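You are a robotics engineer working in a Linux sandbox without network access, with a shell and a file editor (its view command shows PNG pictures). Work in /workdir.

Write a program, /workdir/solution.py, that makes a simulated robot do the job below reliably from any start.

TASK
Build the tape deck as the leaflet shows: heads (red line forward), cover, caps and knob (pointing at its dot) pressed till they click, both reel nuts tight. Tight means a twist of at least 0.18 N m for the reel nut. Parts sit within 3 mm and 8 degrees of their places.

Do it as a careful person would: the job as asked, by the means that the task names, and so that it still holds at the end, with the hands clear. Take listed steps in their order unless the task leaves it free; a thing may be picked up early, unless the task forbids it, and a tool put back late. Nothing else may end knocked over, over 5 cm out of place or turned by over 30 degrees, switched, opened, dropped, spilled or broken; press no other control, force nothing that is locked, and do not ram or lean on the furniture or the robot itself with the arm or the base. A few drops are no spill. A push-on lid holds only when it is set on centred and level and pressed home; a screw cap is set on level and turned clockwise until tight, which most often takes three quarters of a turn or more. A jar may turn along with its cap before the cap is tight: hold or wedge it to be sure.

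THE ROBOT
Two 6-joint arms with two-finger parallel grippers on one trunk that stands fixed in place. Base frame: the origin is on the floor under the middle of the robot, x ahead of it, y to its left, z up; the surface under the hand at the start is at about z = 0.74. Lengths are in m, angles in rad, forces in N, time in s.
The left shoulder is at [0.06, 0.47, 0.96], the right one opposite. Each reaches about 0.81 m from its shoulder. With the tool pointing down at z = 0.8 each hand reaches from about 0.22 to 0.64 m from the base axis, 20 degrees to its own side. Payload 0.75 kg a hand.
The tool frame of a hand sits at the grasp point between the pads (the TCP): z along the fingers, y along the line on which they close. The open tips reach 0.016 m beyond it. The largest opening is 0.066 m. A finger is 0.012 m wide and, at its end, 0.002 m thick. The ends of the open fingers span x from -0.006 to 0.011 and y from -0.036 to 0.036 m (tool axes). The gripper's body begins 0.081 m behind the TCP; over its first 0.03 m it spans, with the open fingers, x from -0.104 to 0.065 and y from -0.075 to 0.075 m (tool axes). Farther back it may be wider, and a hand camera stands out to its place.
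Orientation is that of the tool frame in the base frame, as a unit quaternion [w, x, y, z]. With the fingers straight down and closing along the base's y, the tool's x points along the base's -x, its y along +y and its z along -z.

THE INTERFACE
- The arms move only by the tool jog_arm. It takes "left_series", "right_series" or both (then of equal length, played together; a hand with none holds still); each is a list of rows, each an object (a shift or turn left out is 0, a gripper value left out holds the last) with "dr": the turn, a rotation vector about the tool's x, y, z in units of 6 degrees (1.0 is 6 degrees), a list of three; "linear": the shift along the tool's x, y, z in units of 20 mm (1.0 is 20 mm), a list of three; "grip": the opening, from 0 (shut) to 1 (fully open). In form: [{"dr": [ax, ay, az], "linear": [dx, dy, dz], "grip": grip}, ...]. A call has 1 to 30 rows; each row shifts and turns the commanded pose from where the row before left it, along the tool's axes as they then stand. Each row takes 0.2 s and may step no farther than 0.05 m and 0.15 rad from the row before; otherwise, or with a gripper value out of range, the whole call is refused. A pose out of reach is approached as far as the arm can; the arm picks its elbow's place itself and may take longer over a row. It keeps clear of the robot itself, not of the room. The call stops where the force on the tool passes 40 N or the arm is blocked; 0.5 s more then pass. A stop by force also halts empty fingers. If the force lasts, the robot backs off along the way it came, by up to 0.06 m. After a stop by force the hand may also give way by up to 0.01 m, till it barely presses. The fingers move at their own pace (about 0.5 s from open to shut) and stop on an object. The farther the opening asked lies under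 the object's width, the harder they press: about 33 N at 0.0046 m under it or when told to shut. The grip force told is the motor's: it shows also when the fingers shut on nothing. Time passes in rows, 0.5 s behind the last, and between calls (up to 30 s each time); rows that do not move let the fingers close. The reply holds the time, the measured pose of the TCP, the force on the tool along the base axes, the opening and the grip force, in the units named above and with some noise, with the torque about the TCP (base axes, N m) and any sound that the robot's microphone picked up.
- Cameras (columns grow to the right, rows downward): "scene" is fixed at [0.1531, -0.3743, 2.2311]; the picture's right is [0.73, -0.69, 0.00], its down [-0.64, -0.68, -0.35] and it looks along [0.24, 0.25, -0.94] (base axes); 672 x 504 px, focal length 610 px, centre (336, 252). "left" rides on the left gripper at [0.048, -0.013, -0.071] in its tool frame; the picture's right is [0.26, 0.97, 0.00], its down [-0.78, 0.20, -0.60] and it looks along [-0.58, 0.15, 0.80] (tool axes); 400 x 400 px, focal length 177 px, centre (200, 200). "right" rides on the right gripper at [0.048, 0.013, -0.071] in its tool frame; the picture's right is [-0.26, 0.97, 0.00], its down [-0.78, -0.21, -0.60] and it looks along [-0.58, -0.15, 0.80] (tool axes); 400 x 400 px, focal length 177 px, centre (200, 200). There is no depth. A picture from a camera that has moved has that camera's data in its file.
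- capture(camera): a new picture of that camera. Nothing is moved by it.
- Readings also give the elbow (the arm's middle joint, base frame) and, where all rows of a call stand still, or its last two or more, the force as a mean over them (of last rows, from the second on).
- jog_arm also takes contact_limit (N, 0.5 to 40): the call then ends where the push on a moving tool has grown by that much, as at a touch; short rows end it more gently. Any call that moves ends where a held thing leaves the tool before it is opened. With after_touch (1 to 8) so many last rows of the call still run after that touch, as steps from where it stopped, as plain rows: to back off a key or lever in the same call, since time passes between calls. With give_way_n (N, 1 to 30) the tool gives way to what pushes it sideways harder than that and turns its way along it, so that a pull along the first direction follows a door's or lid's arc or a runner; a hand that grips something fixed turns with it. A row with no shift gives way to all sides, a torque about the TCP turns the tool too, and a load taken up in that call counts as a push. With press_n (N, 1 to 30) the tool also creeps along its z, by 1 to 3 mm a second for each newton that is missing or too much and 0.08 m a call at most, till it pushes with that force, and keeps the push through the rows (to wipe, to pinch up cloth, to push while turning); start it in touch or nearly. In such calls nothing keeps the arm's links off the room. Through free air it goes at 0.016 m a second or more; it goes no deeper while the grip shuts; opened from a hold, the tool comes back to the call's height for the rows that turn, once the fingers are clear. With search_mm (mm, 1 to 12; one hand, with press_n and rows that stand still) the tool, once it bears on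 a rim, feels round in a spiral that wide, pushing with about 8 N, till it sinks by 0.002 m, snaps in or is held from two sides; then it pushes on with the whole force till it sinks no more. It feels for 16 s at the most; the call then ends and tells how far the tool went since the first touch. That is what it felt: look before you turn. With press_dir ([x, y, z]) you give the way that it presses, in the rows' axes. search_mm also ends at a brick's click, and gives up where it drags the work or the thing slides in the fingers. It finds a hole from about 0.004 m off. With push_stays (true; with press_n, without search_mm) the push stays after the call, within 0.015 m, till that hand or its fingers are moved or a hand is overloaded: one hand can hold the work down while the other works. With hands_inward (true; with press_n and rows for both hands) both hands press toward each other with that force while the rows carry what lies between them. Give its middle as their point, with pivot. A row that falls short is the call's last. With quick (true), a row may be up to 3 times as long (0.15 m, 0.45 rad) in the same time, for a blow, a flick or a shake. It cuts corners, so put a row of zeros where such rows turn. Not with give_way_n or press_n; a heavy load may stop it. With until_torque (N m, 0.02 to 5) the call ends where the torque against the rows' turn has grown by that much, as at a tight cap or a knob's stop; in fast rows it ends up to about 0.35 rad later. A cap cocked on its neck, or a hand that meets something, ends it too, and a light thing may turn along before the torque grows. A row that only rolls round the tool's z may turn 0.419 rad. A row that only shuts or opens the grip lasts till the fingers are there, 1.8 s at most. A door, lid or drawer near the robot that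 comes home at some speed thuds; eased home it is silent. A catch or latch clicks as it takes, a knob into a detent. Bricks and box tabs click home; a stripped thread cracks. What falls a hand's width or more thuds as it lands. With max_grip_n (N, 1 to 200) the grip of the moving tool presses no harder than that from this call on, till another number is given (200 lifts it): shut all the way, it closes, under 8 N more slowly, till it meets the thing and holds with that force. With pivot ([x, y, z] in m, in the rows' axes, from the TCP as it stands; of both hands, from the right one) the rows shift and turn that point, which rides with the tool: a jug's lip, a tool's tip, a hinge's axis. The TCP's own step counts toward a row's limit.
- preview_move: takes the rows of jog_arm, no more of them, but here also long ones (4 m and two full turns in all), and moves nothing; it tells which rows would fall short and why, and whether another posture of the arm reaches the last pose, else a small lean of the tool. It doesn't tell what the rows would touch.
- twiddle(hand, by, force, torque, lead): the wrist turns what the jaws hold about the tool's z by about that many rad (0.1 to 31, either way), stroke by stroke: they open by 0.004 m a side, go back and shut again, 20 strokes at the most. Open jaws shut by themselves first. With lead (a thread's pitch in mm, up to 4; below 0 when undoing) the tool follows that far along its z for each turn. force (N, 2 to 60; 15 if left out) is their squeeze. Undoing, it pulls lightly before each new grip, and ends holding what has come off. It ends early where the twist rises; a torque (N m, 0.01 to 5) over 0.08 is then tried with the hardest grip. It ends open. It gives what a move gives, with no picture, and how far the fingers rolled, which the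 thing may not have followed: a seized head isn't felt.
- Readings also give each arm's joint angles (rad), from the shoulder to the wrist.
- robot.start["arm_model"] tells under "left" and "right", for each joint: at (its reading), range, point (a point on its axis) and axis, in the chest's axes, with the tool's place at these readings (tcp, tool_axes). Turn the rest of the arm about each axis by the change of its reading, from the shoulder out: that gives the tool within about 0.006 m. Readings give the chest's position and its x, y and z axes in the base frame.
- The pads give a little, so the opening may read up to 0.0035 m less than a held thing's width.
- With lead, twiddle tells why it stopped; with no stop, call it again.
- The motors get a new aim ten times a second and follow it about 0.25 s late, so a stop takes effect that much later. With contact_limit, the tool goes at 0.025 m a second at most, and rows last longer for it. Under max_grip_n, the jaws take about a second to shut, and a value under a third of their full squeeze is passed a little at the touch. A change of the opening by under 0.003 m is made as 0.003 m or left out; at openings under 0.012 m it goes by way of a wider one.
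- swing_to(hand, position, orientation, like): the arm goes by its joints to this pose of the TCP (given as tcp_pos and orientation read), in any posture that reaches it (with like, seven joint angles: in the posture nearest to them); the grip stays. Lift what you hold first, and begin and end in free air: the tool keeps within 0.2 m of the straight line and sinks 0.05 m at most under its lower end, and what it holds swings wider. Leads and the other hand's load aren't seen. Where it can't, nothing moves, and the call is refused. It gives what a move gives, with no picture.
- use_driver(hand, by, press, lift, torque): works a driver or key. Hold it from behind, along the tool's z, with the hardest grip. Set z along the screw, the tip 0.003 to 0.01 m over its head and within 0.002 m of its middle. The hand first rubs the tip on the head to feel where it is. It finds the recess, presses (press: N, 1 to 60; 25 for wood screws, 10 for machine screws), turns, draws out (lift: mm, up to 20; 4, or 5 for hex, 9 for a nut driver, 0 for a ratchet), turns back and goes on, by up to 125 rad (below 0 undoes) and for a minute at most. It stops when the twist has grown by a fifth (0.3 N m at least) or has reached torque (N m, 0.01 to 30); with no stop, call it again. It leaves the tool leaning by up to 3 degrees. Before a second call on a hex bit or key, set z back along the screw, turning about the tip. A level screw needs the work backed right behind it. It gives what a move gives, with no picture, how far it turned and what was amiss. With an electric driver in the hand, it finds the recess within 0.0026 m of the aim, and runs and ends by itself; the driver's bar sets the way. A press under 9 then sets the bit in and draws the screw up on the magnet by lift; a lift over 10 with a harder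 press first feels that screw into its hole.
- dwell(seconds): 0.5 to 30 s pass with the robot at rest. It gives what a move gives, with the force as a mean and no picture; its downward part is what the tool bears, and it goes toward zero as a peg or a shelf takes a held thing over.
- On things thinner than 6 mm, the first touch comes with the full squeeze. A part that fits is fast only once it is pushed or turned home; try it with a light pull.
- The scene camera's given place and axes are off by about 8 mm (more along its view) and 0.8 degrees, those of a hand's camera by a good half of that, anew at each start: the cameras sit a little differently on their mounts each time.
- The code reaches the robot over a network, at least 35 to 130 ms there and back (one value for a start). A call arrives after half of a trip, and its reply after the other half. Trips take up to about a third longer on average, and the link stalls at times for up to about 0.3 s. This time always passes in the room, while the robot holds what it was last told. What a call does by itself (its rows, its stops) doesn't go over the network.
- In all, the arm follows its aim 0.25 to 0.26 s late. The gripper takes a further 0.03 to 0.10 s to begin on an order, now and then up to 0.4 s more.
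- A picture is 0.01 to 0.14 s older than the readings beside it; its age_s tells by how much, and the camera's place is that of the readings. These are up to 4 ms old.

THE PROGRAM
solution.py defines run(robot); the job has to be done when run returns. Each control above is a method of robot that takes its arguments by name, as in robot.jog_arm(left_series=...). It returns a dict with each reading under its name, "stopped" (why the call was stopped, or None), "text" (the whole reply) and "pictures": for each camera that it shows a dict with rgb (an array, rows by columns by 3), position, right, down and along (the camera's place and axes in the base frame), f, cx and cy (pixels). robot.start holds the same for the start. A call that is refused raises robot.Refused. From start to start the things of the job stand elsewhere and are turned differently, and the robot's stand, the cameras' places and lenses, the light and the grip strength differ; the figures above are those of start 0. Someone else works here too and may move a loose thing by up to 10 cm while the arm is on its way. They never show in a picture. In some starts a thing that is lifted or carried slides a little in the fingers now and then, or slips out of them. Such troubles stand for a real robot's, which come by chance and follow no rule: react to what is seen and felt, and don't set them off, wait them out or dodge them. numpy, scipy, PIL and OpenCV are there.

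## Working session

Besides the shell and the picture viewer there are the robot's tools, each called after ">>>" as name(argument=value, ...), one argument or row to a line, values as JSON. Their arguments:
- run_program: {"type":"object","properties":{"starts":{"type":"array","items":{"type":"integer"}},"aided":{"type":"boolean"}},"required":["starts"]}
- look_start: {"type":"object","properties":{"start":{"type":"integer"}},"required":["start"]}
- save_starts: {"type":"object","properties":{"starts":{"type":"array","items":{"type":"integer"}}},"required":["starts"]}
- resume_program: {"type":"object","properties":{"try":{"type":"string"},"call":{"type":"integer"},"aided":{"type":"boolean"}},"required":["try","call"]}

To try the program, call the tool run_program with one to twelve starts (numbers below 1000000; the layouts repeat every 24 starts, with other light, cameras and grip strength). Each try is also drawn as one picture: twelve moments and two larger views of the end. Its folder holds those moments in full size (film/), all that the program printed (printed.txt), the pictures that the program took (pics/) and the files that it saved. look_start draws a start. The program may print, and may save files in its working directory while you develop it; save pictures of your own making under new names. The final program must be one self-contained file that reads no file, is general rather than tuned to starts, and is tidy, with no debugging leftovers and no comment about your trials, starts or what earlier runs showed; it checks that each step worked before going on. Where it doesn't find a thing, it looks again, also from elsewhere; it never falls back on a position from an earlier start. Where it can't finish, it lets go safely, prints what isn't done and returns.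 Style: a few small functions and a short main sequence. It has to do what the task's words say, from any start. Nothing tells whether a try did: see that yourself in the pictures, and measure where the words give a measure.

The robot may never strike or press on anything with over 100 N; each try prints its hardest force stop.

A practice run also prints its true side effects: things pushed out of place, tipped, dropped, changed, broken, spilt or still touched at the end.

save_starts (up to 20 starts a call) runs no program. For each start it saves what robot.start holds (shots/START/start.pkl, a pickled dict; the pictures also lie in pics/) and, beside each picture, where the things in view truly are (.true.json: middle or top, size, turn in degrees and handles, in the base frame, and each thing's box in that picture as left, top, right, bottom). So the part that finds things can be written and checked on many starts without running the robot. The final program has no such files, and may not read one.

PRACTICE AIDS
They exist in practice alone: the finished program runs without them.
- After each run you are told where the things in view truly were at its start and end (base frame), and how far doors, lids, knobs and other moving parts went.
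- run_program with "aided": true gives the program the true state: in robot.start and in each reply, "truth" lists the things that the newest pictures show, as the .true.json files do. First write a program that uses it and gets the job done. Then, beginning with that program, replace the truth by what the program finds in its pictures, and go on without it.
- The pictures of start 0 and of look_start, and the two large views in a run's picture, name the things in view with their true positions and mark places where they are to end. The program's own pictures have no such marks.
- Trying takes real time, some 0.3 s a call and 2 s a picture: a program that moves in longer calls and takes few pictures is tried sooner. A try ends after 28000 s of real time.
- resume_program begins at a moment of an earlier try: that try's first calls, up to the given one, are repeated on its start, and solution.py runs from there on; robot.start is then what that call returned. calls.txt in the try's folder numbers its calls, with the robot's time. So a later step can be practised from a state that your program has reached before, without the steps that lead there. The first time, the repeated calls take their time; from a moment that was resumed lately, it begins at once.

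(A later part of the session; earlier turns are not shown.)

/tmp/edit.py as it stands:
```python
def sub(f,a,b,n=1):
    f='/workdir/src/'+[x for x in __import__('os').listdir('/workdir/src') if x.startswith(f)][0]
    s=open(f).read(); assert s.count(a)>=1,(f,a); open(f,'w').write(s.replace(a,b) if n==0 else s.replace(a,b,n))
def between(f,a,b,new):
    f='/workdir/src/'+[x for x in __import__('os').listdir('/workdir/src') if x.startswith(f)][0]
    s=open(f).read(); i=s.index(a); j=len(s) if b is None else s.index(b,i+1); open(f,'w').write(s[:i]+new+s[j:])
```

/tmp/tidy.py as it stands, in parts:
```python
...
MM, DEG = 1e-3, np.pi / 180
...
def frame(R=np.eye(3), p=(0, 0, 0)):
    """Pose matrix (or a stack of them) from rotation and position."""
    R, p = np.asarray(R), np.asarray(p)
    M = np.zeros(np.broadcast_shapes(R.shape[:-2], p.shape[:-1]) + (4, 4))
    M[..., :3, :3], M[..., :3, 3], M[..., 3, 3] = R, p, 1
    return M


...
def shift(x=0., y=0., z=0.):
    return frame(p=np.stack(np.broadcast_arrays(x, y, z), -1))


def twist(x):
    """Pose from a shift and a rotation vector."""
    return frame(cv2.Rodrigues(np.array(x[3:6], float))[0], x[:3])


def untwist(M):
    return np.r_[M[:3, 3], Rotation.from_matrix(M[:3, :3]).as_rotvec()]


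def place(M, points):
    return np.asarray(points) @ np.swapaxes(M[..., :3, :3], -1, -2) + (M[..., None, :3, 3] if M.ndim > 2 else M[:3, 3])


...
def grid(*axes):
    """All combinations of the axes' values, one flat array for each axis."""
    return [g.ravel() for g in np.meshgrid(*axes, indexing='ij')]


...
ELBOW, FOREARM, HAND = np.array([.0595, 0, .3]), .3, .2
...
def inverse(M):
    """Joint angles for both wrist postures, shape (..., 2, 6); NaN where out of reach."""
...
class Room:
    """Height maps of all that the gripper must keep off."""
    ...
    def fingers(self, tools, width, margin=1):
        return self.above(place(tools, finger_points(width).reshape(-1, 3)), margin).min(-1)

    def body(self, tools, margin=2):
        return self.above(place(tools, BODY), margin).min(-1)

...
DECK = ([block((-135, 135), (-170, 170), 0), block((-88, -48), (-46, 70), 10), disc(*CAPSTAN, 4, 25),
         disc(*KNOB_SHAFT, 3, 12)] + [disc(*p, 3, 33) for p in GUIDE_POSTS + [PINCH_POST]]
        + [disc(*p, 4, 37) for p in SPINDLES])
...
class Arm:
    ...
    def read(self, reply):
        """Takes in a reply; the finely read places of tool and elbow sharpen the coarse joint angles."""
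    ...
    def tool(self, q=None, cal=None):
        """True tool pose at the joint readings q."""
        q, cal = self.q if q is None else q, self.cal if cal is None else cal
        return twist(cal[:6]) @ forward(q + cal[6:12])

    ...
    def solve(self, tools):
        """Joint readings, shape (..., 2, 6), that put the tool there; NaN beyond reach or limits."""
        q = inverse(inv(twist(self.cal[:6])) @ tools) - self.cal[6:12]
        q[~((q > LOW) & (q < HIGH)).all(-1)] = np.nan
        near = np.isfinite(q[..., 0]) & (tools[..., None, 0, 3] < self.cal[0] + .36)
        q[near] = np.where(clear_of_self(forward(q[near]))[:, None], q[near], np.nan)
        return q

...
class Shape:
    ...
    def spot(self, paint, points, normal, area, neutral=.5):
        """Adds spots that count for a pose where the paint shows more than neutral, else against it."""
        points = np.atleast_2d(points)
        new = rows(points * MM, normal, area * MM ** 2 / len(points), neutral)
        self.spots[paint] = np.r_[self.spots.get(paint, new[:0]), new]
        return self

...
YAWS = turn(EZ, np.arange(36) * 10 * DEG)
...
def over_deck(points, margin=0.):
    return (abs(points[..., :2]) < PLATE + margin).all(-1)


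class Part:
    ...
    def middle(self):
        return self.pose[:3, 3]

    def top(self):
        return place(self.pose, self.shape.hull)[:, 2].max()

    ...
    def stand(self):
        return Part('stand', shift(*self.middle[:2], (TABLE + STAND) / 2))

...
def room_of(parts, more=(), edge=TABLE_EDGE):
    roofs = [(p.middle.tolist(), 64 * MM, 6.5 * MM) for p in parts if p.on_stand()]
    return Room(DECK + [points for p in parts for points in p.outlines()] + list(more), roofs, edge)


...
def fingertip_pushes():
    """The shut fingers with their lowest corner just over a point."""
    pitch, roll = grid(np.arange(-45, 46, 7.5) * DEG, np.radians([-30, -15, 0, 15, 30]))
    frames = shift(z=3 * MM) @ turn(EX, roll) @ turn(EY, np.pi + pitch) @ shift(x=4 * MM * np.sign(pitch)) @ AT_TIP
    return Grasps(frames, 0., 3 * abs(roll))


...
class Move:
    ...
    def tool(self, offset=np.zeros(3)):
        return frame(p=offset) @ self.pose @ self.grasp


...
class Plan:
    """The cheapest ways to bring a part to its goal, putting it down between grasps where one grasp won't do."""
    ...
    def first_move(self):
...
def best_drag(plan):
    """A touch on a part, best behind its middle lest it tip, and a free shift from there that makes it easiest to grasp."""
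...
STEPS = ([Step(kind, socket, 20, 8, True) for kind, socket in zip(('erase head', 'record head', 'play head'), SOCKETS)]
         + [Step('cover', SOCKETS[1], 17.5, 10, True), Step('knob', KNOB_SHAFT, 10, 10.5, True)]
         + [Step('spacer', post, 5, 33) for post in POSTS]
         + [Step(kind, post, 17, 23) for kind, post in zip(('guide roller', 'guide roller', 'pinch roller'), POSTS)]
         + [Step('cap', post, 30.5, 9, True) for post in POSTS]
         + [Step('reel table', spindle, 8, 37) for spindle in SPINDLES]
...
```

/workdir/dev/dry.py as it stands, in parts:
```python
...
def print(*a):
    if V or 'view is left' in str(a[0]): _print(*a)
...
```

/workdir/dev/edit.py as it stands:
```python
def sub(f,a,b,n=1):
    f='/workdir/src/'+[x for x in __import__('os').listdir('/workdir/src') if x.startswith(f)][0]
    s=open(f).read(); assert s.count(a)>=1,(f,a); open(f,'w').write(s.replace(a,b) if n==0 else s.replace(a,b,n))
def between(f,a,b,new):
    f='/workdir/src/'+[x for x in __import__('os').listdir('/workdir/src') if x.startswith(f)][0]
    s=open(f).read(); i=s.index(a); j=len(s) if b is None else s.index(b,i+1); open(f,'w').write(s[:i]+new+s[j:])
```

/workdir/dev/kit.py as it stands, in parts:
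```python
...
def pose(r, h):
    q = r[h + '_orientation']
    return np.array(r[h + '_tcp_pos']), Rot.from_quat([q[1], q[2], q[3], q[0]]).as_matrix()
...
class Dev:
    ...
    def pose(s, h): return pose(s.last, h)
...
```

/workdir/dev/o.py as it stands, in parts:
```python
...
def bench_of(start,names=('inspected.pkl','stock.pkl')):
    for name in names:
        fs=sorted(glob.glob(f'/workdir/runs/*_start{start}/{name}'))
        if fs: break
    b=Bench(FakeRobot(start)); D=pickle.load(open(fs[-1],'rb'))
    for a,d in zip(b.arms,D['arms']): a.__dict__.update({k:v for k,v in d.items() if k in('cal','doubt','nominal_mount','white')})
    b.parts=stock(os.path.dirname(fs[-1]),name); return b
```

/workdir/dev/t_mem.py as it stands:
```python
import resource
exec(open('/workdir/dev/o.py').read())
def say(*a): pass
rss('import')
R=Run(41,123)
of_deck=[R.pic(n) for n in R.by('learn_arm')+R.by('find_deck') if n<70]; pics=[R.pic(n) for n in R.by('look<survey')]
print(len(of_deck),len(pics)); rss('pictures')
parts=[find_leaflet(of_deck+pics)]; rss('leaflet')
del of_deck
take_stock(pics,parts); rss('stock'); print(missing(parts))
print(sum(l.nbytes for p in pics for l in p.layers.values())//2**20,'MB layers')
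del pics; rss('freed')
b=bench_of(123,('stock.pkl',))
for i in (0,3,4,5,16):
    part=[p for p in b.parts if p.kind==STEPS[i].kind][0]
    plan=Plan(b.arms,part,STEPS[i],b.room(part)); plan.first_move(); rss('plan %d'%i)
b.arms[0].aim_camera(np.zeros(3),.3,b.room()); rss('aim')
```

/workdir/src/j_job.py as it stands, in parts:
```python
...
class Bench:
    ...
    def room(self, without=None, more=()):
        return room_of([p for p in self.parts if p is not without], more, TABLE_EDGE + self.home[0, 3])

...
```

```bash
cd /workdir && cat src/h_plan.py src/i_steps.py
```

```text
# ---------------------------------------------------------------- choosing grasps

HOVER = 55 * MM
SPACE = np.array([5, 2.5]) * MM     # room left beside a part by the open fingers: as a rule, and at the least
REGRASP = 2.5
AT_TIP = shift(-TIP_MIDDLE, 0, -TIP)


class Grasps:
    """Tool poses in a part's frame, each with the width that it spans and its cost; at a rim they come from the side."""

    def __init__(self, frames, widths, costs=0., at_rim=False):
        self.frames, self.widths, self.costs, self.at_rim = frames, np.broadcast_to(widths, len(frames)), costs, at_rim


def flank_grasps(kind):
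    """Fingers on two flanks, pitched about the line on which they close, and reaching more or less far down."""
    shape = SHAPES[kind]
    sides = {'knob': turn(EZ, np.arange(0, 360, 15) * DEG), 'cover': shift(z=14 * MM) @ YAWS[[9, 27]]}.get(kind, YAWS[:1])
    if kind.endswith('head'):
        sides = np.r_[YAWS[::9], shift(z=-4 * MM) @ turn(EX, [np.pi / 2, -np.pi / 2])]
    side, pitch, depth = grid(range(len(sides)), np.arange(-180, 180, 7.5 if shape.is_round else 10) * DEG, [-.3, .1, .4, .7])
    frames = sides[side] @ turn(EY, np.pi + pitch) @ shift(z=depth * min(shape.size[2] / 2, .01)) @ AT_TIP
    widths = shape.size[0] if shape.is_round else np.ptp(frames[:, :3, 1] @ shape.hull.T, axis=1)
    return Grasps(frames, widths, .7 - depth + 3 * (abs(frames[:, 2, 1]) > .5) * (1.7 - depth))


def hub_grasps(kind):
    """The fingertips in two of a reel's windows, as deep as the tape lets them, on either side of its hub."""
    depth = 2 * MM if kind == 'full reel' else 5 * MM
    spin, pitch = grid([0, np.pi], np.arange(-50, 51, 5) * DEG)
    corner = shift(x=5 * MM * np.clip(pitch / (25 * DEG), -1, 1))
    frames = shift(1.2 * depth + MM, 0, 6 * MM - depth) @ turn(EZ, spin) @ turn(EY, np.pi + pitch) @ corner @ AT_TIP
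    over_spokes = -pitch * np.cos(spin)
    return Grasps(frames, 42 * MM, 6 * ramp(over_spokes, 20 * DEG, 45 * DEG))


def rim_grasps():
    """A reel's rim between the fingers, best at a spoke; they slope down towards the hub to keep the hand off the table."""
    spin, slope, side = grid(np.arange(-60, 60, 5) * DEG, np.radians([25, 29, 33, 38]), [np.pi / 2, -np.pi / 2])
    width = 12 * MM * (1 + np.sin(slope)) / np.cos(slope)
    frames = (turn(EZ, np.pi + spin) @ shift(-63.5 * MM, 0, -6 * MM) @ turn(EY, np.pi / 2 + slope)
              @ shift(-width / 2, 0, 12 * MM) @ turn(EZ, side) @ AT_TIP)
    return Grasps(frames, width, 3 * slope + ramp(abs(spin), 5 * DEG, 20 * DEG), True)


def rim_holds():
    """How the reel lies between the fingers once it is lifted, its far side drooping a little."""
    frames = shift(-42 * MM, 0, 2 * MM) @ turn(EY, 93 * DEG) @ turn(EZ, [np.pi / 2, -np.pi / 2]) @ AT_TIP
    return Grasps(frames, 12 * MM, at_rim=True)


def fingertip_pushes():
    """The shut fingers with their lowest corner just over a point."""
    pitch, roll = grid(np.arange(-45, 46, 7.5) * DEG, np.radians([-30, -15, 0, 15, 30]))
    frames = shift(z=3 * MM) @ turn(EX, roll) @ turn(EY, np.pi + pitch) @ shift(x=4 * MM * np.sign(pitch)) @ AT_TIP
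    return Grasps(frames, 0., 3 * abs(roll))


def spun(pose):
    """The turn about a round part's axis that brings its y level."""
    return turn(EZ, np.arctan2(pose[2, 1], pose[2, 0]))


def alike(kind, pose):
    """All poses in which the part looks and works the same."""
    if not SHAPES[kind].is_round or kind == 'knob':
        return pose[None]
    if kind in REELS:
        return pose @ YAWS[::12]
    poses = pose @ spun(pose) @ YAWS
    return poses if kind in ONE_WAY_UP or pose[2, 2] > .9 else np.r_[poses, poses @ turn(EX, np.pi)]


class Reaches:
    """How the arm can get at a part in each of some poses with each of some grasps."""

    def __init__(self, arm, poses, grasps, room, slantwise=False, load=None):
        """The hand comes and goes from above or, if it may, slantwise along its fingers; load is the part's hull."""
        self.arm, self.grasps, self.poses, self.room = arm, grasps, poses, room
        size = len(poses), len(grasps.frames)
        self.cost, self.q = np.full(size, np.inf), np.zeros(size + (6,), np.float32)
        self.way, self.space = np.zeros(size + (3,), np.float32), np.zeros(size)
        steep = (poses[:, 2, :3] @ grasps.frames[:, :3, 2].T < -.42) & (abs(poses[:, 2, :3] @ grasps.frames[:, :3, 1].T) < .55)
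        wrists = grasps.frames[:, :3, 3] - HAND * grasps.frames[:, :3, 2]
        near = np.array([norm(place(pose, wrists) - arm.cal[:3], axis=1) < norm(ELBOW) + FOREARM + .01 for pose in poses])
        options = np.argwhere(near & (steep | grasps.at_rim))
        for batch in np.array_split(options, len(options) // 1000 + 1):
            for slanted_way in [True] if grasps.at_rim else [False, True][:1 + slantwise]:
                self.consider(*batch.T, slanted_way, load)

    def posture(self, tools, ways):
        """The better wrist posture for each tool pose and the way to it, with its cost."""
        q = self.arm.solve(tools)
        cost = strain(q)
        for way in [ways, EZ][:1 + self.grasps.at_rim]:
            over = self.arm.solve(frame(p=HOVER * way) @ tools)
            cost = np.maximum(cost, strain(over)) + np.where(abs(q - over).max(-1) < .7, 0, np.inf)
        return q[np.arange(len(q)), cost.argmin(1)], cost.min(1)

    def leeway(self, tools, ways, width, loads):
        """The space that the fingers have beside the part on their way; zero where something is in that way."""
        room, i, space = self.room, np.arange(len(tools)), np.zeros(len(tools))
        for height in (0, .01, .02, .035, HOVER):
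            lift = frame(p=height * ways[i])
            free = room.fingers(lift @ tools[i], OPEN if height == HOVER else width + 2 * SPACE[1])
            if height in (0, HOVER):
                free = np.minimum(free, room.clearance(lift @ tools[i], width))
            if loads is not None and height:
                free = np.minimum(free, room.above(place(lift, loads[i]), 0).min(-1))
            i = i[free > MM]
        roomy = np.min([room.fingers(frame(p=h * ways[i]) @ tools[i], width + 2 * SPACE[0], 2) for h in (0, .015)], 0) > MM
        space[i] = np.where(roomy, *SPACE)
        return space

    def consider(self, p, g, slantwise, load):
        tools = self.poses[p] @ self.grasps.frames[g]
        ways = -tools[:, :3, 2] if slantwise else np.broadcast_to(EZ, (len(p), 3))
        q, cost = self.posture(tools, ways)
        if not self.grasps.at_rim:
            gaze = angle_between(-tools[:, 2, :3], self.arm.mount()[:3, 2])
            cost += 2.4 * (1 + tools[:, 2, 2]) + 4 * abs(tools[:, 2, 1]) + .3 * gaze ** 2 + slantwise
        space = np.zeros(len(p))
        for width in np.unique(self.grasps.widths.round(4)):
            i = np.nonzero((cost < self.cost[p, g]) & (abs(self.grasps.widths[g] - width) < 1e-4))[0]
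            space[i] = self.leeway(tools[i], ways[i], width, None if load is None else place(self.poses[p[i]], load))
        cost += np.select([space == SPACE[0], space > 0], [0, 1.2], np.inf)
        cost[space > 0] += ramp(self.room.body(tools[space > 0], 6), .012, 0)
        i = cost < self.cost[p, g]
        self.cost[p[i], g[i]], self.q[p[i], g[i]], self.way[p[i], g[i]], self.space[p[i], g[i]] = cost[i], q[i], ways[i], space[i]

    def best(self, extra=0.):
        """The cheapest move, given what else each pose or grasp costs."""
        total = self.cost + extra
        return Move(self, np.unravel_index(total.argmin(), total.shape), total.min())


class Move:
    """One way for an arm to get at a part; the empty hand comes and goes along way."""

    def __init__(self, reaches, index, cost):
        self.arm, self.cost, self.pose, self.q = reaches.arm, cost, reaches.poses[index[0]].copy(), np.float64(reaches.q[index])
        self.grasp, self.width = reaches.grasps.frames[index[1]], reaches.grasps.widths[index[1]]
        self.way, self.opening = reaches.way[index], self.width + 2 * reaches.space[index]
        self.at_rim = reaches.grasps.at_rim

    def tool(self, offset=np.zeros(3)):
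        return frame(p=offset) @ self.pose @ self.grasp


def cheapest(moves):
    return min(moves, key=lambda move: move.cost)


def free_places(part, room, arms, yaws):
    """Spots to put a part down, near it or within both arms' reach, and at which yaws it has room; nuts and reels stay off the deck."""
    half = part.shape.size[:2] / 2 + 5 * MM
    x, y = grid(np.arange(room.edge, .2, .01), np.arange(-.6, .61, .01))
    spots = np.c_[x, y, np.where(over_deck(np.c_[x, y]) & (part.kind not in REELS + ('reel nut',)), 0, TABLE)]
    footprints = place(yaws, box_points(*np.c_[-half, half] / MM, (0, 0), 10))
    level = np.array([(abs(room.above(spots[:, None] + F, 2)) < MM).all(1) & (x + F[:, 0].min() > room.edge + .012)
                      for F in footprints]).T
    crowding = sum(ramp(room.above(spots[:, None] + circle(half[0] + r, 20), 2), 0, -r - .005).mean(1) for r in (.005, .02, .04))
    left, right = (np.maximum(norm(spots[:, :2] - arm.cal[:2], axis=1), .5) for arm in arms)
    distances = [norm(spots[:, :2] - part.middle[:2], axis=1), np.maximum(left, right) + over_deck(spots),
                 np.maximum(left, right + .06), np.maximum(left + .06, right), np.maximum(left, right) + ~over_deck(spots)]
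    chosen = np.unique([np.where(level.any(1), d + .25 * crowding - .03 * level.mean(1), np.inf).argmin() for d in distances])
    return spots[chosen], level[chosen]


def stop_ways(part):
    """The ways in which a part may be put down between two grasps, upright first."""
    ways = rests(part.kind)
    if part.kind.endswith('head'):
        return [ways[1], *ways[3:]]
    if part.pose[2, 2] > .9 or part.kind in REELS:
        return ways[:1]
    spin = inv(spun(part.pose)) if part.kind == 'knob' else np.eye(4)
    return ways[:1] + [lying(part.shape, turn(EY, angle) @ spin) for angle in (np.pi / 2, -np.pi / 2)]


class Plan:
    """The cheapest ways to bring a part to its goal, putting it down between grasps where one grasp won't do."""

    def __init__(self, arms, part, step, room, whim=0., finish=True):
        """With whim, chance has a say among grasps that are nearly as good as the best."""
        self.arms, self.part, self.room, self.whim, self.stops = arms, part, room, whim, None
        self.grasps = hub_grasps(part.kind) if part.kind in REELS else flank_grasps(part.kind)
        self.goals = [shift(z=h) @ step.poses for h in step.releases]
        if part.kind == 'full reel' and part.on_stand() and finish:
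            self.grasps, self.goals = rim_holds(), [shift(z=h * MM) @ step.poses for h in (11.5, 12.5, 13.5)]
        self.onward = {arm: self.to_goal(arm, self.grasps, self.goals[::2])[0] for arm in arms}

    def to_goal(self, arm, grasps, goals):
        """What it costs each grasp to end at the goal or just above it, and the best move of all."""
        options = [(Reaches(arm, poses, grasps, self.room), 250 * (poses[0, 2, 3] - goals[0][0, 2, 3])) for poses in goals]
        return np.min([r.cost.min(0) + extra for r, extra in options], 0), cheapest(r.best(extra) for r, extra in options)

    def add_stops(self):
        """Works out, for places to put the part down, what it costs to go on from them."""
        ways, yaws = stop_ways(self.part), YAWS[::2]
        spots, level = free_places(self.part, self.room, self.arms, yaws)
        self.stops = np.concatenate([frame(p=spot) @ yaws @ way for spot in spots for way in ways])
        self.cramped = np.where(np.repeat(level, len(ways), 0), 0, np.inf).reshape(-1, 1)
        costs = {arm: Reaches(arm, self.stops, self.grasps, self.room).cost + self.cramped for arm in self.arms}
        for _ in range(3):
            self.after = REGRASP + np.min([(costs[a] + self.grasps.costs + self.onward[a]).min(1) for a in self.arms], 0)
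            if len(self.goals[0]) > 1:
                upright = self.after.reshape(-1, len(yaws))[::len(ways)]
                upright[:] = upright.min(1, keepdims=True)
            for arm in self.arms:
                self.onward[arm] = np.minimum(self.onward[arm], (costs[arm] + self.after[:, None]).min(0))

    def first_move(self):
        part, grasps = self.part, rim_grasps() if self.grasps.at_rim else self.grasps
        loose = part.shape.hull if part.middle[2] < TRAY + 2 * MM else None
        reaches = [Reaches(arm, alike(part.kind, part.pose), grasps, self.room, loose is not None, loose) for arm in self.arms]
        chance = self.whim * RANDOM.random(reaches[0].cost.shape) ** .1
        while True:
            move = cheapest(r.best(grasps.costs + chance + np.resize(self.onward[r.arm], len(grasps.frames))) for r in reaches)
            if self.stops is not None or grasps.at_rim or move.cost < 2 + REGRASP:
                break
            self.add_stops()
        return move

    def to_stop(self, arm, held):
        if self.stops is None:
            self.add_stops()
        after = np.minimum(self.after, 30)[:, None] + self.cramped
        return cheapest(Reaches(arm, shift(z=h) @ self.stops, held, self.room).best(after + 250 * h) for h in (0, 1.5 * MM, 3 * MM))

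    def next_move(self, move, finish=True):
        """Where to take the part that is held as in that move, and whether that is its goal."""
        held = Grasps(move.grasp[None], move.width, at_rim=move.at_rim)
        final = best = self.to_goal(move.arm, held, self.goals)[1]
        if not held.at_rim and (final.cost > 2 + REGRASP or self.stops is not None or not finish):
            best = cheapest([self.to_stop(move.arm, held)] + [final] * finish)
        if np.isinf(best.cost):
            raise Trouble(f'no place for the {self.part.kind}')
        return best, best is final


def touch_moves(arms, part, room, whim, offsets):
    """The cheapest ways to set the shut fingertips on a part's top, at each of some offsets from its middle."""
    pushes, moves = fingertip_pushes(), []
    for arm, spot in product(arms, np.r_[part.middle[:2], part.top()] + offsets):
        reaches = Reaches(arm, frame(p=spot) @ YAWS, pushes, room, len(offsets) > 1)
        cost = reaches.cost + pushes.costs
        order = np.argsort(cost + whim * RANDOM.random(cost.shape), axis=None)[:min(40, np.isfinite(cost).sum())]
        moves += [Move(reaches, index, cost[index]) for index in zip(*np.unravel_index(order, cost.shape))]
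    if not moves:
        raise Unreachable('there is no way to get at it')
    return moves


def best_drag(plan):
    """A touch on a part, best behind its middle lest it tip, and a free shift from there that makes it easiest to grasp."""
    part, room, offsets = plan.part, plan.room, circle(1, 24)[:, None] * np.arange(1, 16)[:, None] * .01
    moves = touch_moves(plan.arms, part, room, 5, np.r_[[[0, 0, 0]], circle(.22 * part.shape.size[0], 8)])
    middles, costs = part.middle + offsets, []
    open_ground = ((room.above(offsets[:, :, None] + place(part.pose, .7 * part.shape.hull), 0) > 0).all(-1)
                   & (room.above(middles + .03 * unit(offsets), 0) < .03) & (middles[..., 0] > room.edge + .04))
    for move in moves:
        tools, ahead = frame(p=offsets) @ move.tool(), unit(offsets) @ (move.pose[:3, 3] - part.middle)
        free = (open_ground & (ahead < MM) & (room.fingers(tools, 0) > 2 * MM) & (room.body(tools) > 7 * MM)
                & (abs(move.arm.solve(tools) - move.q).max(-1) < .8).any(-1))
        cost = move.cost + 6 * ramp(room.body(tools, 6), .025, .005) + 3 * ramp(ahead, -4 * MM, 0)
        costs.append(np.maximum.accumulate(np.where(free, cost, np.inf), 1)[:, 2::3])
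    possible = np.isfinite(costs).any(0)
    ends, costs = offsets[:, 2::3][possible], np.array(costs)[:, possible]
    if not len(ends):
        raise Unreachable('it is hemmed in')
    poses = np.concatenate(frame(p=ends)[:, None] @ alike(part.kind, part.pose)[::3])
    ease = sum(np.exp(-(Reaches(arm, poses, plan.grasps, room).cost + plan.onward[arm]) / 2) for arm in plan.arms)
    ease = ease.reshape(len(ends), -1).sum(1)
    if ease.any():
        worth = np.log(ease + 1e-30) - 15 * norm(ends, axis=1) - .5 * costs.min(0)
    else:
        worth = .5 * norm(ends, axis=1) - norm(part.middle + ends - moves[0].arm.cal[:3], axis=1)
    return moves[costs[:, worth.argmax()].argmin()], ends[worth.argmax()]


def turning_move(arms, poses, room):
    """The cheapest grasp on the knob that can follow it through all these poses."""
    grasps, moves = flank_grasps('knob'), []
    for reaches in (Reaches(arm, poses, grasps, room) for arm in arms):
        smooth = abs(np.diff(reaches.q, axis=0)).max((0, 2)) < .3
        first = (np.arange(len(poses)) == 0)[:, None]
        moves.append(reaches.best(np.where(first & smooth, reaches.cost.max(0) + grasps.costs, np.inf)))
    if np.isinf(cheapest(moves).cost):
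        raise Trouble('no way to turn the knob')
    return cheapest(moves)


def pulling_move(arm, spindle, room):
    """The cheapest grasp low on a spindle, best with one finger before it and one behind it."""
    grasps, poses = flank_grasps('spindle'), frame(p=np.r_[spindle, 15] * MM) @ YAWS
    move = Reaches(arm, poses, grasps, room).best(3 * grasps.costs + 5 * abs(poses[:, :1, 0]))
    if np.isinf(move.cost):
        raise Trouble('no way to slide the deck')
    return move


def screw_stroke(arms, pose, room):
    """The longest clockwise sweep round a nut, as the move that begins it and the joint angles along it."""
    grasps, options = flank_grasps('reel nut'), []
    poses = pose @ YAWS[::-1]
    for arm in arms:
        reaches = Reaches(arm, poses, grasps, room)
        for first, g in np.argwhere(np.isfinite(reaches.cost)):
            turns = (first + np.arange(13)) % len(poses)
            q, cost = reaches.q[turns, g], reaches.cost[turns, g]
            steps = np.argmin(np.r_[np.isfinite(cost[1:]) & (abs(np.diff(q, axis=0)).max(1) < .45), False])
            if steps:
                options.append((cost[:steps + 1].mean() + grasps.costs[g] + 20 / steps, reaches, (first, g), steps))
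    if not options:
        raise Trouble('no way to turn the nut')
    cost, reaches, index, steps = min(options, key=lambda option: option[0])
    return Move(reaches, index, cost), steps * 10 * DEG


# ---------------------------------------------------------------- the leaflet's steps

POSTS = GUIDE_POSTS + [PINCH_POST]
NUT_TIGHT = 37 * MM


class Step:
    """A kind of part, the place of its middle, how far it slides into that place (all mm), and whether it clicks."""

    def __init__(self, kind, spot, height, slide, clicks=False):
        self.kind, self.goal, self.slide, self.clicks = kind, frame(p=np.r_[spot, height] * MM), slide * MM, clicks
        self.poses = self.goal @ YAWS if kind in REELS else alike(kind, self.goal)
        self.home = NUT_TIGHT if kind == 'reel nut' else height * MM
        self.releases = np.array([-2.5, 0, 2.5] if clicks else [0, 1.5, 3] if slide < 20 else [0, 2.5, 5, 7.5]) * MM

    def askew(self, pose):
        """By what angle a part at this place is turned from how it belongs."""
        return angle_between(self.poses[:, :3, 0], pose[:3, 0]).min()

    def pushes(self, pose):
        """How often it is worth pushing on a part at this place before it is taken up again."""
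        stuck = self.kind == 'cover' and pose[2, 3] > self.home + 4 * MM
        return 0 if self.askew(pose) > 6 * DEG else 1 if stuck else 4


STEPS = ([Step(kind, socket, 20, 8, True) for kind, socket in zip(('erase head', 'record head', 'play head'), SOCKETS)]
         + [Step('cover', SOCKETS[1], 17.5, 10, True), Step('knob', KNOB_SHAFT, 10, 10.5, True)]
         + [Step('spacer', post, 5, 33) for post in POSTS]
         + [Step(kind, post, 17, 23) for kind, post in zip(('guide roller', 'guide roller', 'pinch roller'), POSTS)]
         + [Step('cap', post, 30.5, 9, True) for post in POSTS]
         + [Step('reel table', spindle, 8, 37) for spindle in SPINDLES]
         + [Step(kind, spindle, 22, 21) for kind, spindle in zip(REELS, SPINDLES)]
         + [Step('reel nut', spindle, 44, 2.5) for spindle in SPINDLES])
```

```bash
cd /workdir && cat dev/o.py | head -70; grep -n "passed its limit\|blocked" runs/044_start146/jog.txt | cut -c1-330 | head; sed -n 1,110p src/g_scene.py
```

```text
import os,glob,json,pickle,time,sys,copy
from PIL import Image
for _f in sorted(glob.glob('/workdir/src/*.py')): exec(compile(open(_f).read(),_f,'exec'))
np.set_printoptions(precision=3, suppress=True, linewidth=220)
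def say(*a): print(*a)
class FakeRobot:
    def __init__(s,n): s.start=pickle.load(open(f'/workdir/shots/{n%24}/start.pkl','rb'))
def loadrun(run,start=None,own=False):
    d=glob.glob(f'/workdir/runs/{run:03d}_start{"*" if start is None else start}')[0] if isinstance(run,int) else run
    D=pickle.load(open(d+'/dump.pkl','rb')); n=int(d.split('start')[-1].split('_')[0]); arms={}
    for k,v in D['arms'].items():
        a=arms[k]=Arm(FakeRobot(n),k,[]); a.cal,a.doubt,a.nominal_mount=v['cal'],v['doubt'],v['nominal_mount']
    pics=[]
    for i,p in enumerate(D['pics']):
        a=arms[p['arm']]; a.q,a.width=p['q'],p['width']; c=a.cal
        if own: a.cal=p['cal']
        P=Picture(a,dict(rgb=p['rgb'],f=p['f'],cx=200,cy=200)); P.tag=p['tag']; P.index=i; P.cal0=p['cal']; pics.append(P); a.cal=c
    return arms,pics,D
def truth(n): return json.load(open(glob.glob(f'/workdir/shots/{n%24}/pics/*scene*.true.json')[0]))['things']
def montage(ims, cols, name='/tmp/m.png'):
    h = max(i.shape[0] for i in ims); w = max(i.shape[1] for i in ims)
    W = np.zeros((h * ((len(ims) + cols - 1) // cols), w * cols, 3), np.uint8)
    for k, i in enumerate(ims): W[k // cols * h:k // cols * h + i.shape[0], k % cols * w:k % cols * w + i.shape[1]] = i
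    Image.fromarray(W).save(name)
def overlay(p,pts=(),k=1,text='',centre=None,rad=None,size=200,gamma=1):
    if centre is None: A=np.array([[k,0,(k-1)/2],[0,k,(k-1)/2.]]); n=int(400*k)
    else:
        Y=place(p.view,np.array(centre)); u=p.pixels(Y); k=size/2/(rad/norm(Y)*p.focal*(norm(Y)/Y[2])**1.5); n=size; A=np.array([[k,0,n/2-k*u[0]],[0,k,n/2-k*u[1]]])
    im=cv2.warpAffine(255*(p.rgb/255)**gamma,A,(n,n),flags=cv2.INTER_CUBIC).clip(0,255).astype(np.uint8)
    for X,c in zip(pts,[(255,0,255),(0,255,255),(0,255,0),(255,255,0)]*20):
        X=np.asarray(X)
        if not len(X): continue
        uv=X if X.shape[-1]==2 else p.project(X)
        for u in np.clip(uv@A[:,:2].T+A[:,2],-99,3000): cv2.circle(im,np.int32(u*16),11,c,-1,cv2.LINE_AA,4)
    cv2.putText(im,str(text),(3,13),0,.45,(255,255,0),1); return im

_loadrun=loadrun
def loadrun(run,start=None,own=False):
    arms,pics,D=_loadrun(run,start,own)
    for p,d in zip(pics,D['pics']): p.truth=d.get('truth')
    for a in arms.values(): a.white=D['arms'][a.name].get('white') if D['arms'][a.name].get('white') is not None else plate_colour([p for p in pics if p.arm is a][:8]) if any(p.arm is a for p in pics) else None
    return arms,pics,D

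NAME={'roller spacer':'spacer','roller cap':'cap','head cover':'cover'}
def seen_edges(shape,M,p):
    E=shape.edges; eye=place(inv(M),p.camera[:3,3]); f=lambda n:((eye-E[:,:3])*n).sum(1)>0
    a,b=f(E[:,6:9]),f(E[:,9:12]); return place(M,E[(a^b)|(a&b&(E[:,12]>0)),:3])
def marks(shape,M,p):
    o=[np.zeros((0,3))]; eye=place(inv(M),p.camera[:3,3])
    for k,S in shape.spots.items():
        if k in('red','steel') and k!=shape.paint: o.append(place(M,S[(S[:,6]>0)&(((eye-S[:,:3])*S[:,3:6]).sum(1)>0),:3]))
    if 'green' in shape.spots and shape.paint!='green': o.append(place(M,[[0,0,-.018]]))
    return np.concatenate(o)
def show(shape,M,p,text='',size=160,gamma=.8):
    return overlay(p,[seen_edges(shape,M,p),marks(shape,M,p)],text=text,centre=M[:3,3],rad=shape.size.max()*.6+.012,size=size,gamma=gamma)

def ortho(pics,z=TABLE,cell=.002,xr=(-.28,.42),yr=(-.62,.68)):
    x,y=np.meshgrid(np.arange(xr[1],xr[0],-cell),np.arange(yr[1],yr[0],-cell),indexing='ij'); P=np.stack([x,y,0*x+z],-1); A=0;W=1e-12
    for p in pics:
        uv=p.project(P); d=p.camera[:3,3]-P; w=sample(p.free,uv)*(d[...,2]/norm(d,axis=-1))**30*(place(p.view,P)[...,2]>.02)
        A=A+sample(p.rgb,uv)*w[...,None]; W=W+w
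    return np.uint8(np.clip(A/W[...,None],0,255))

def runfolder(run,start): return glob.glob(f'/workdir/runs/{run:03d}_start{start}*')[0]
def metas(run,start):
    f=open(runfolder(run,start)+'/meta.pkl','rb'); o=[]
    while True:
        try: o.append(pickle.load(f))
        except Exception: return o
class Run:
998:1547 3036.8 l press 6 {'press_n': 5} stopped in row 5 (left hand): the force on the tool passed its limit at 40 N (the readings are from after the stop); the commanded pose is now the measured one q [ -523   921   878  -343   741 -2587] tip [59.8  78.36 41.31] w 26.7 F [-1.5, 0.5, -0.2] T [-0.09, -0.12, 0.03] G 32.7 | left j


# ---------------------------------------------------------------- the things on the table

COUNTS = {'spacer': 3, 'cap': 3, 'guide roller': 2, 'reel table': 2, 'reel nut': 2}
TRAYS, REELS = ('left tray', 'right tray'), ('full reel', 'empty reel')
FIXTURES, LARGE = TRAYS + ('leaflet', 'stand', 'spindle'), REELS + ('cover', 'reel table')
SMALL = tuple(kind for kind in SHAPES if kind not in FIXTURES + LARGE)
PEGS = {'left tray': [(-29, 72), (-29, 27), (-29, -17)], 'right tray': [(30, 80), (30, 28), (30, -26)]}
TRAY, STAND = TABLE + 12 * MM, TABLE + 36 * MM
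YAWS = turn(EZ, np.arange(36) * 10 * DEG)
LIKELY, SURE = .45, .5      # agreement of a part with pictures from afar and from close by
UNSEEN = [block((-300, 300), (-700, 700), 0)] + [block((200 + 25 * i, 600), (-330, 330), -25 + 45 * i) for i in range(6)]


def over_deck(points, margin=0.):
    return (abs(points[..., :2]) < PLATE + margin).all(-1)


class Part:
    def __init__(self, kind, pose, score=1.):
        self.kind, self.shape, self.pose, self.score = kind, SHAPES[kind], pose, score
        self.checked = self.fitted = False

    @property
    def middle(self):
        return self.pose[:3, 3]

    def top(self):
        return place(self.pose, self.shape.hull)[:, 2].max()

    def merit(self):
        """Of two parts seen in one place, the one that explains more."""
        return (self.score - .2) * self.shape.scale ** .5

    def outlines(self):
        """Point sets that stand for the part in a Room."""
        if self.kind == 'leaflet':
            return [place(self.pose, box_points((x, x + 50), (-220, 220), (0, 10), 1000)) for x in range(-160, 140, 50)]
        if self.kind in TRAYS:
            return [place(self.pose, P) for P in [self.shape.hull] + [disc(*peg, 3, 12) for peg in PEGS[self.kind]]]
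        if self.on_stand():
            return self.stand().outlines()
        return [place(self.pose, P) for P in np.split(self.shape.hull, [8] if self.kind.endswith('head') else [])]

    def on_stand(self):
        return self.kind in REELS and STAND < self.middle[2] < STAND + .012

    def stand(self):
        return Part('stand', shift(*self.middle[:2], (TABLE + STAND) / 2))

    def covers(self, points, margin=0.):
        """Whether points lie within the part's outline."""
        local = abs(place(inv(self.pose), points))
        if self.shape.is_round:
            local[..., 0], local[..., 1] = norm(local[..., :2], axis=-1), 0
        return (local < self.shape.size / 2 + margin).all(-1)

    def overlaps(self, other):
        return ((self.kind in FIXTURES) == (other.kind in FIXTURES)
                and (self.covers(other.middle, 3 * MM) or other.covers(self.middle, 3 * MM)))


def missing(parts, kinds=LARGE + SMALL):
    return [kind for kind in kinds if sum(p.kind == kind for p in parts) < COUNTS.get(kind, 1)]


def room_of(parts, more=(), edge=TABLE_EDGE):
    roofs = [(p.middle.tolist(), 64 * MM, 6.5 * MM) for p in parts if p.on_stand()]
    return Room(DECK + [points for p in parts for points in p.outlines()] + list(more), roofs, edge)


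def lying(shape, R):
    """The shape turned by R, with its lowest point at height zero."""
    return shift(z=-place(R, shape.hull)[:, 2].min()) @ R


def rests(kind):
    """The ways in which a kind of thing lies on a level surface."""
    shape, upright, flipped, side = SHAPES[kind], np.eye(4), turn(EX, np.pi), turn(EX, np.pi / 2)
    if kind == 'leaflet':
        return [lying(shape, turn(EY, -60 * DEG))]
    if kind in FIXTURES + REELS + ('cover',):
        return [lying(shape, upright)]
    if kind.endswith('head'):
        return [shift(z=10 * MM)] + [lying(shape, R) for R in (upright, flipped, *(side @ YAWS[::9]))]
    if kind == 'knob':
        return [lying(shape, R) for R in (upright, flipped, *(side @ YAWS[::9]))]
    return [lying(shape, R) for R in ((upright, flipped, side) if kind in ONE_WAY_UP else (upright, side))]


def leanings(kind):
    """Ways in which a small round part may lean on something."""
    tilts = (20, 35, 55) if kind in SMALL and SHAPES[kind].is_round else ()
    return [lying(SHAPES[kind], turn(EX, tilt * DEG)) for tilt in tilts]


def all_ways(kind):
    return rests(kind) + leanings(kind)


def floors(kind, spot, parts):
    """Heights of what a thing at that spot may lie on."""
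    if kind in FIXTURES:
        return [TABLE]
    lowest = [0.] if over_deck(spot, .005) else [STAND, TABLE] if kind in REELS else [TABLE]
    return lowest + [p.top() for p in parts if p.kind in TRAYS + LARGE and p.covers(np.r_[spot[:2], p.middle[2]], .015)]


def possible(spot, parts):
```

```bash
cd /workdir && sed -n 70,120p dev/o.py; cat dev/t_mem.py | head -30
```

```text
class Run:
    def __init__(s,run,start):
        s.dir=runfolder(run,start); s.meta=metas(run,start); s.pics={m['n']:m for m in s.meta if m.get('pic')}; s.files=dict(zip(s.pics,sorted(glob.glob(s.dir+'/pics/*.png'),key=lambda f:int(os.path.basename(f).split('_')[0]))[-len(s.pics):])); s.robot=FakeRobot(start); s.arms={k:Arm(s.robot,k,[]) for k in('left','right')}
    def pic(s,n):
        m=s.pics[n]; a=copy.copy(s.arms[m['arm']]); a.cal,a.nominal_mount,a.q,a.width,a.white=m['cal'],m['mount'],m['q'],m['width'],m['white']
        P=Picture(a,dict(rgb=np.array(Image.open(s.files[n]).convert('RGB')),f=m['f'],cx=200,cy=200)); P.n=n; P.by=m['by']; P.truth=m['truth']; return P
    def by(s,word): return [n for n,m in s.pics.items() if word in m['by']]

def note(**k): pass
def stock(d,name='stock.pkl'):
    D=pickle.load(open(getattr(d,'dir',d)+'/'+name,'rb')); o=[]
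    for d in D['parts']: p=Part(d['kind'],d['pose'],d['score']); p.__dict__.update(d); o.append(p)
    return o
def bench_of(start,names=('inspected.pkl','stock.pkl')):
    for name in names:
        fs=sorted(glob.glob(f'/workdir/runs/*_start{start}/{name}'))
        if fs: break
    b=Bench(FakeRobot(start)); D=pickle.load(open(fs[-1],'rb'))
    for a,d in zip(b.arms,D['arms']): a.__dict__.update({k:v for k,v in d.items() if k in('cal','doubt','nominal_mount','white')})
    b.parts=stock(os.path.dirname(fs[-1]),name); return b
import resource
exec(open('/workdir/dev/o.py').read())
def say(*a): pass
rss('import')
R=Run(41,123)
of_deck=[R.pic(n) for n in R.by('learn_arm')+R.by('find_deck') if n<70]; pics=[R.pic(n) for n in R.by('look<survey')]
print(len(of_deck),len(pics)); rss('pictures')
parts=[find_leaflet(of_deck+pics)]; rss('leaflet')
del of_deck
take_stock(pics,parts); rss('stock'); print(missing(parts))
print(sum(l.nbytes for p in pics for l in p.layers.values())//2**20,'MB layers')
del pics; rss('freed')
b=bench_of(123,('stock.pkl',))
for i in (0,3,4,5,16):
    part=[p for p in b.parts if p.kind==STEPS[i].kind][0]
    plan=Plan(b.arms,part,STEPS[i],b.room(part)); plan.first_move(); rss('plan %d'%i)
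b.arms[0].aim_camera(np.zeros(3),.3,b.room()); rss('aim')
```

View /workdir/runs/044_start146/film.png

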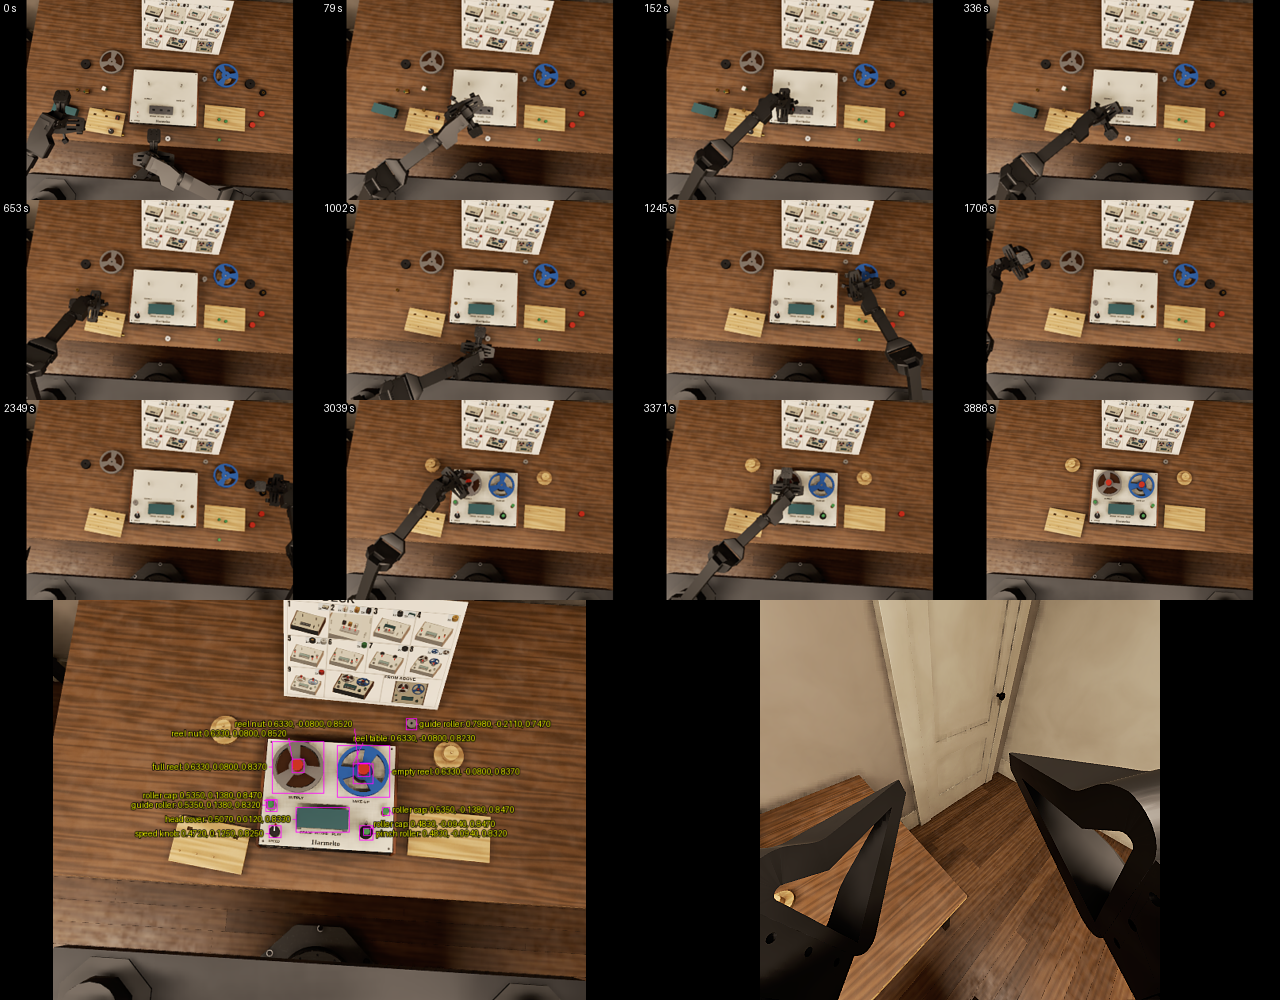

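```bash
cd /workdir && export OMP_NUM_THREADS=1 OPENBLAS_NUM_THREADS=1 && cat > dev/t_far.py <<'EOF'
exec(open('/workdir/dev/o.py').read())
def setup(forward=0., spot=(221.7, -212.3), start=146):
    b = bench_of(start, ('after8.pkl',))
    part = [p for p in b.parts if p.kind == 'guide roller' and not p.fitted][0]
    part.pose = shift(spot[0] * MM, spot[1] * MM, -67.5 * MM)
    change = shift(x=forward)
    for arm in b.arms: arm.cal = np.r_[untwist(change @ twist(arm.cal[:6])), arm.cal[6:]]
    for p in b.parts:
        if p.middle[2] < 0 or not over_deck(p.middle): p.pose = change @ p.pose
    b.home = change
    return b, part
def attempt(b, part, tag):
    t = time.time()
    plan = Plan(b.arms, part, STEPS[9], b.room(part)); m = plan.first_move(); s = 'grasp %.1f' % m.cost
    if np.isinf(m.cost):
        try:
            move, off = best_drag(plan); s += ' drag %s z %s x %s at %s by %s cost %.1f q %s' % (move.arm.name, move.tool()[:3, 2], move.tool()[:3, 0], (move.pose[:3, 3] - part.middle) * 1e3, off * 1e3, move.cost, move.q)
        except Unreachable as e: s += ' ' + str(e)
    print(tag, s, '%.0f s' % (time.time() - t), flush=True)
if __name__ == '__main__':
  for forward in (0, .03, .06, .09):
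    for noreel in (0, 1):
        b, part = setup(forward)
        if noreel: b.parts = [p for p in b.parts if p.kind != 'empty reel']
        if not forward and not noreel: print([(p.kind, np.int32(p.middle * 1e3).tolist()) for p in b.parts if not p.fitted], b.arms[1].cal[:3])
        attempt(b, part, 'fwd %.2f noreel %d' % (forward, noreel))
EOF
python3 dev/t_far.py
```

```text
Traceback (most recent call last):
  File "/workdir/dev/t_far.py", line 23, in <module>
    b, part = setup(forward)
              ~~~~~^^^^^^^^^
  File "/workdir/dev/t_far.py", line 3, in setup
    b = bench_of(start, ('after8.pkl',))
  File "<string>", line 87, in bench_of
  File "/workdir/src/j_job.py", line 18, in __init__
    self.arms = Arm(robot, 'left', self.heard), Arm(robot, 'right', self.heard)
                ~~~^^^^^^^^^^^^^^^^^^^^^^^^^^^
  File "/workdir/src/c_arm.py", line 31, in __init__
    self.nominal_mount = inv(forward(self.q)) @ frame(axes, picture['position'] - self.shoulder)
                             ~~~~~~~^^^^^^^^
TypeError: 'int' object is not callable
```

```bash
cd /workdir && export OMP_NUM_THREADS=1 OPENBLAS_NUM_THREADS=1 && sed -i 's/\bforward\b/fwd/g' dev/t_far.py && python3 dev/t_far.py
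```

```text
[('leaflet', [351, -71, 54]), ('right tray', [-76, -314, -68]), ('left tray', [-135, 292, -68]), ('empty reel', [139, -311, -32]), ('full reel', [176, 285, -32]), ('reel table', [112, -448, -66]), ('reel table', [167, 431, -66]), ('reel nut', [-44, -503, -65]), ('reel nut', [-104, -455, -65]), ('cap', [-187, -289, -67]), ('cap', [-88, -284, -55]), ('cap', [-95, -318, -55]), ('pinch roller', [68, -515, -67]), ('guide roller', [221, -212, -67])] [-0.521 -0.465  0.145]
fwd 0.00 noreel 0 grasp inf there is no way to get at it 0 s
fwd 0.00 noreel 1 grasp inf there is no way to get at it 0 s
fwd 0.03 noreel 0 grasp inf there is no way to get at it 0 s
fwd 0.03 noreel 1 grasp inf there is no way to get at it 0 s
fwd 0.06 noreel 0 grasp inf there is no way to get at it 0 s
fwd 0.06 noreel 1 grasp inf there is no way to get at it 0 s
fwd 0.09 noreel 0 grasp inf there is no way to get at it 0 s
fwd 0.09 noreel 1 grasp inf there is no way to get at it 0 s
```

```bash
cd /workdir && export OMP_NUM_THREADS=1 OPENBLAS_NUM_THREADS=1 && cat > /tmp/e.py <<'EOF'
exec(open('/workdir/dev/edit.py').read())
sub('h_', "pitch, roll = grid(np.arange(-45, 46, 7.5) * DEG, np.radians([-30, -15, 0, 15, 30]))", "pitch, roll = grid(np.arange(-60, 61, 7.5) * DEG, np.radians([-30, -15, 0, 15, 30]))")
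EOF
python3 /tmp/e.py; python3 dev/t_far.py
```

```text
[('leaflet', [351, -71, 54]), ('right tray', [-76, -314, -68]), ('left tray', [-135, 292, -68]), ('empty reel', [139, -311, -32]), ('full reel', [176, 285, -32]), ('reel table', [112, -448, -66]), ('reel table', [167, 431, -66]), ('reel nut', [-44, -503, -65]), ('reel nut', [-104, -455, -65]), ('cap', [-187, -289, -67]), ('cap', [-88, -284, -55]), ('cap', [-95, -318, -55]), ('pinch roller', [68, -515, -67]), ('guide roller', [221, -212, -67])] [-0.521 -0.465  0.145]
fwd 0.00 noreel 0 grasp inf there is no way to get at it 0 s
fwd 0.00 noreel 1 grasp inf there is no way to get at it 0 s
fwd 0.03 noreel 0 grasp inf there is no way to get at it 0 s
fwd 0.03 noreel 1 grasp inf there is no way to get at it 0 s
fwd 0.06 noreel 0 grasp inf there is no way to get at it 0 s
fwd 0.06 noreel 1 grasp inf there is no way to get at it 0 s
fwd 0.09 noreel 0 grasp inf there is no way to get at it 0 s
fwd 0.09 noreel 1 grasp inf there is no way to get at it 0 s
```

```bash
cd /workdir && export OMP_NUM_THREADS=1 OPENBLAS_NUM_THREADS=1 && cat > /tmp/t.py <<'EOF'
__name__='x'
exec(open('/workdir/dev/t_far.py').read())
b, part = setup(0)
arm=b.arms[1]; print(arm.cal[:12])
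pushes=fingertip_pushes()
spot=np.r_[part.middle[:2],part.top()]+np.array([-.0055,-.002,0])
tools=(frame(p=spot)@YAWS)[:,None]@pushes.frames
tools=tools.reshape(-1,4,4)
q=arm.solve(tools); ok=np.isfinite(q).all(-1).any(-1)
print(ok.sum())
empty=Room([]); room=b.room(part); b2=[p for p in b.parts if p.kind!='empty reel' and p is not part]; r2=room_of(b2); r3=room_of(b2+[p.stand() for p in b.parts if p.kind=='empty reel']); r4=Room(DECK)
for t,qq in zip(tools[ok],q[ok]):
    print(t[:3,2],t[:3,0],qq[np.isfinite(qq).all(-1)][0], *['%.0f'%(1e3*r.body(t)) for r in (empty,r4,r2,r3,room)], '%.1f'%(1e3*room.fingers(t,5*MM)))
EOF
python3 /tmp/t.py
```

```text
[-0.521 -0.465  0.145 -0.001  0.     0.016  0.     0.003 -0.001 -0.066 -0.024 -0.016]
0
```

```bash
cd /workdir && export OMP_NUM_THREADS=1 OPENBLAS_NUM_THREADS=1 && cat >> /tmp/t.py <<'EOF'
w=place(tools,[[0,0,-HAND]])[:,0]; d=norm(w-arm.cal[:3],axis=1); i=np.argsort(d)[:5]; print(d[i], tools[i,:3,2], spot, len(pushes.frames))
print(inverse(inv(twist(arm.cal[:6]))@tools[i]))
EOF
python3 /tmp/t.py; grep -n "arange(-60, 61" src/h_plan.py
```

```text
[-0.521 -0.465  0.145 -0.001  0.     0.016  0.     0.003 -0.001 -0.066 -0.024 -0.016]
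0
[0.595 0.596 0.596 0.596 0.597] [[ 0.866  0.25  -0.433]
 [ 0.824  0.365 -0.433]
 [ 0.875  0.217 -0.433]
 [ 0.866  0.25  -0.433]
 [ 0.824  0.365 -0.433]] [ 0.216 -0.214 -0.061] 85
[[[ 0.326  1.373  0.57  -0.623  0.093 -1.905]
  [ 0.326  1.373  0.57   2.518 -0.093  1.237]]

 [[ 0.283  1.379  0.557  0.906  0.136  1.602]
  [ 0.283  1.379  0.557 -2.235 -0.136 -1.54 ]]

 [[ 0.34   1.379  0.557 -0.882  0.132 -2.802]
  [ 0.34   1.379  0.557  2.26  -0.132  0.34 ]]

 [[ 0.32   1.375  0.55  -0.482  0.106  1.092]
  [ 0.32   1.375  0.55   2.66  -0.106 -2.049]]

 [[ 0.289  1.38   0.54   0.792  0.143 -1.422]
  [ 0.289  1.38   0.54  -2.35  -0.143  1.719]]]
57:    pitch, roll = grid(np.arange(-60, 61, 7.5) * DEG, np.radians([-30, -15, 0, 15, 30]))
```

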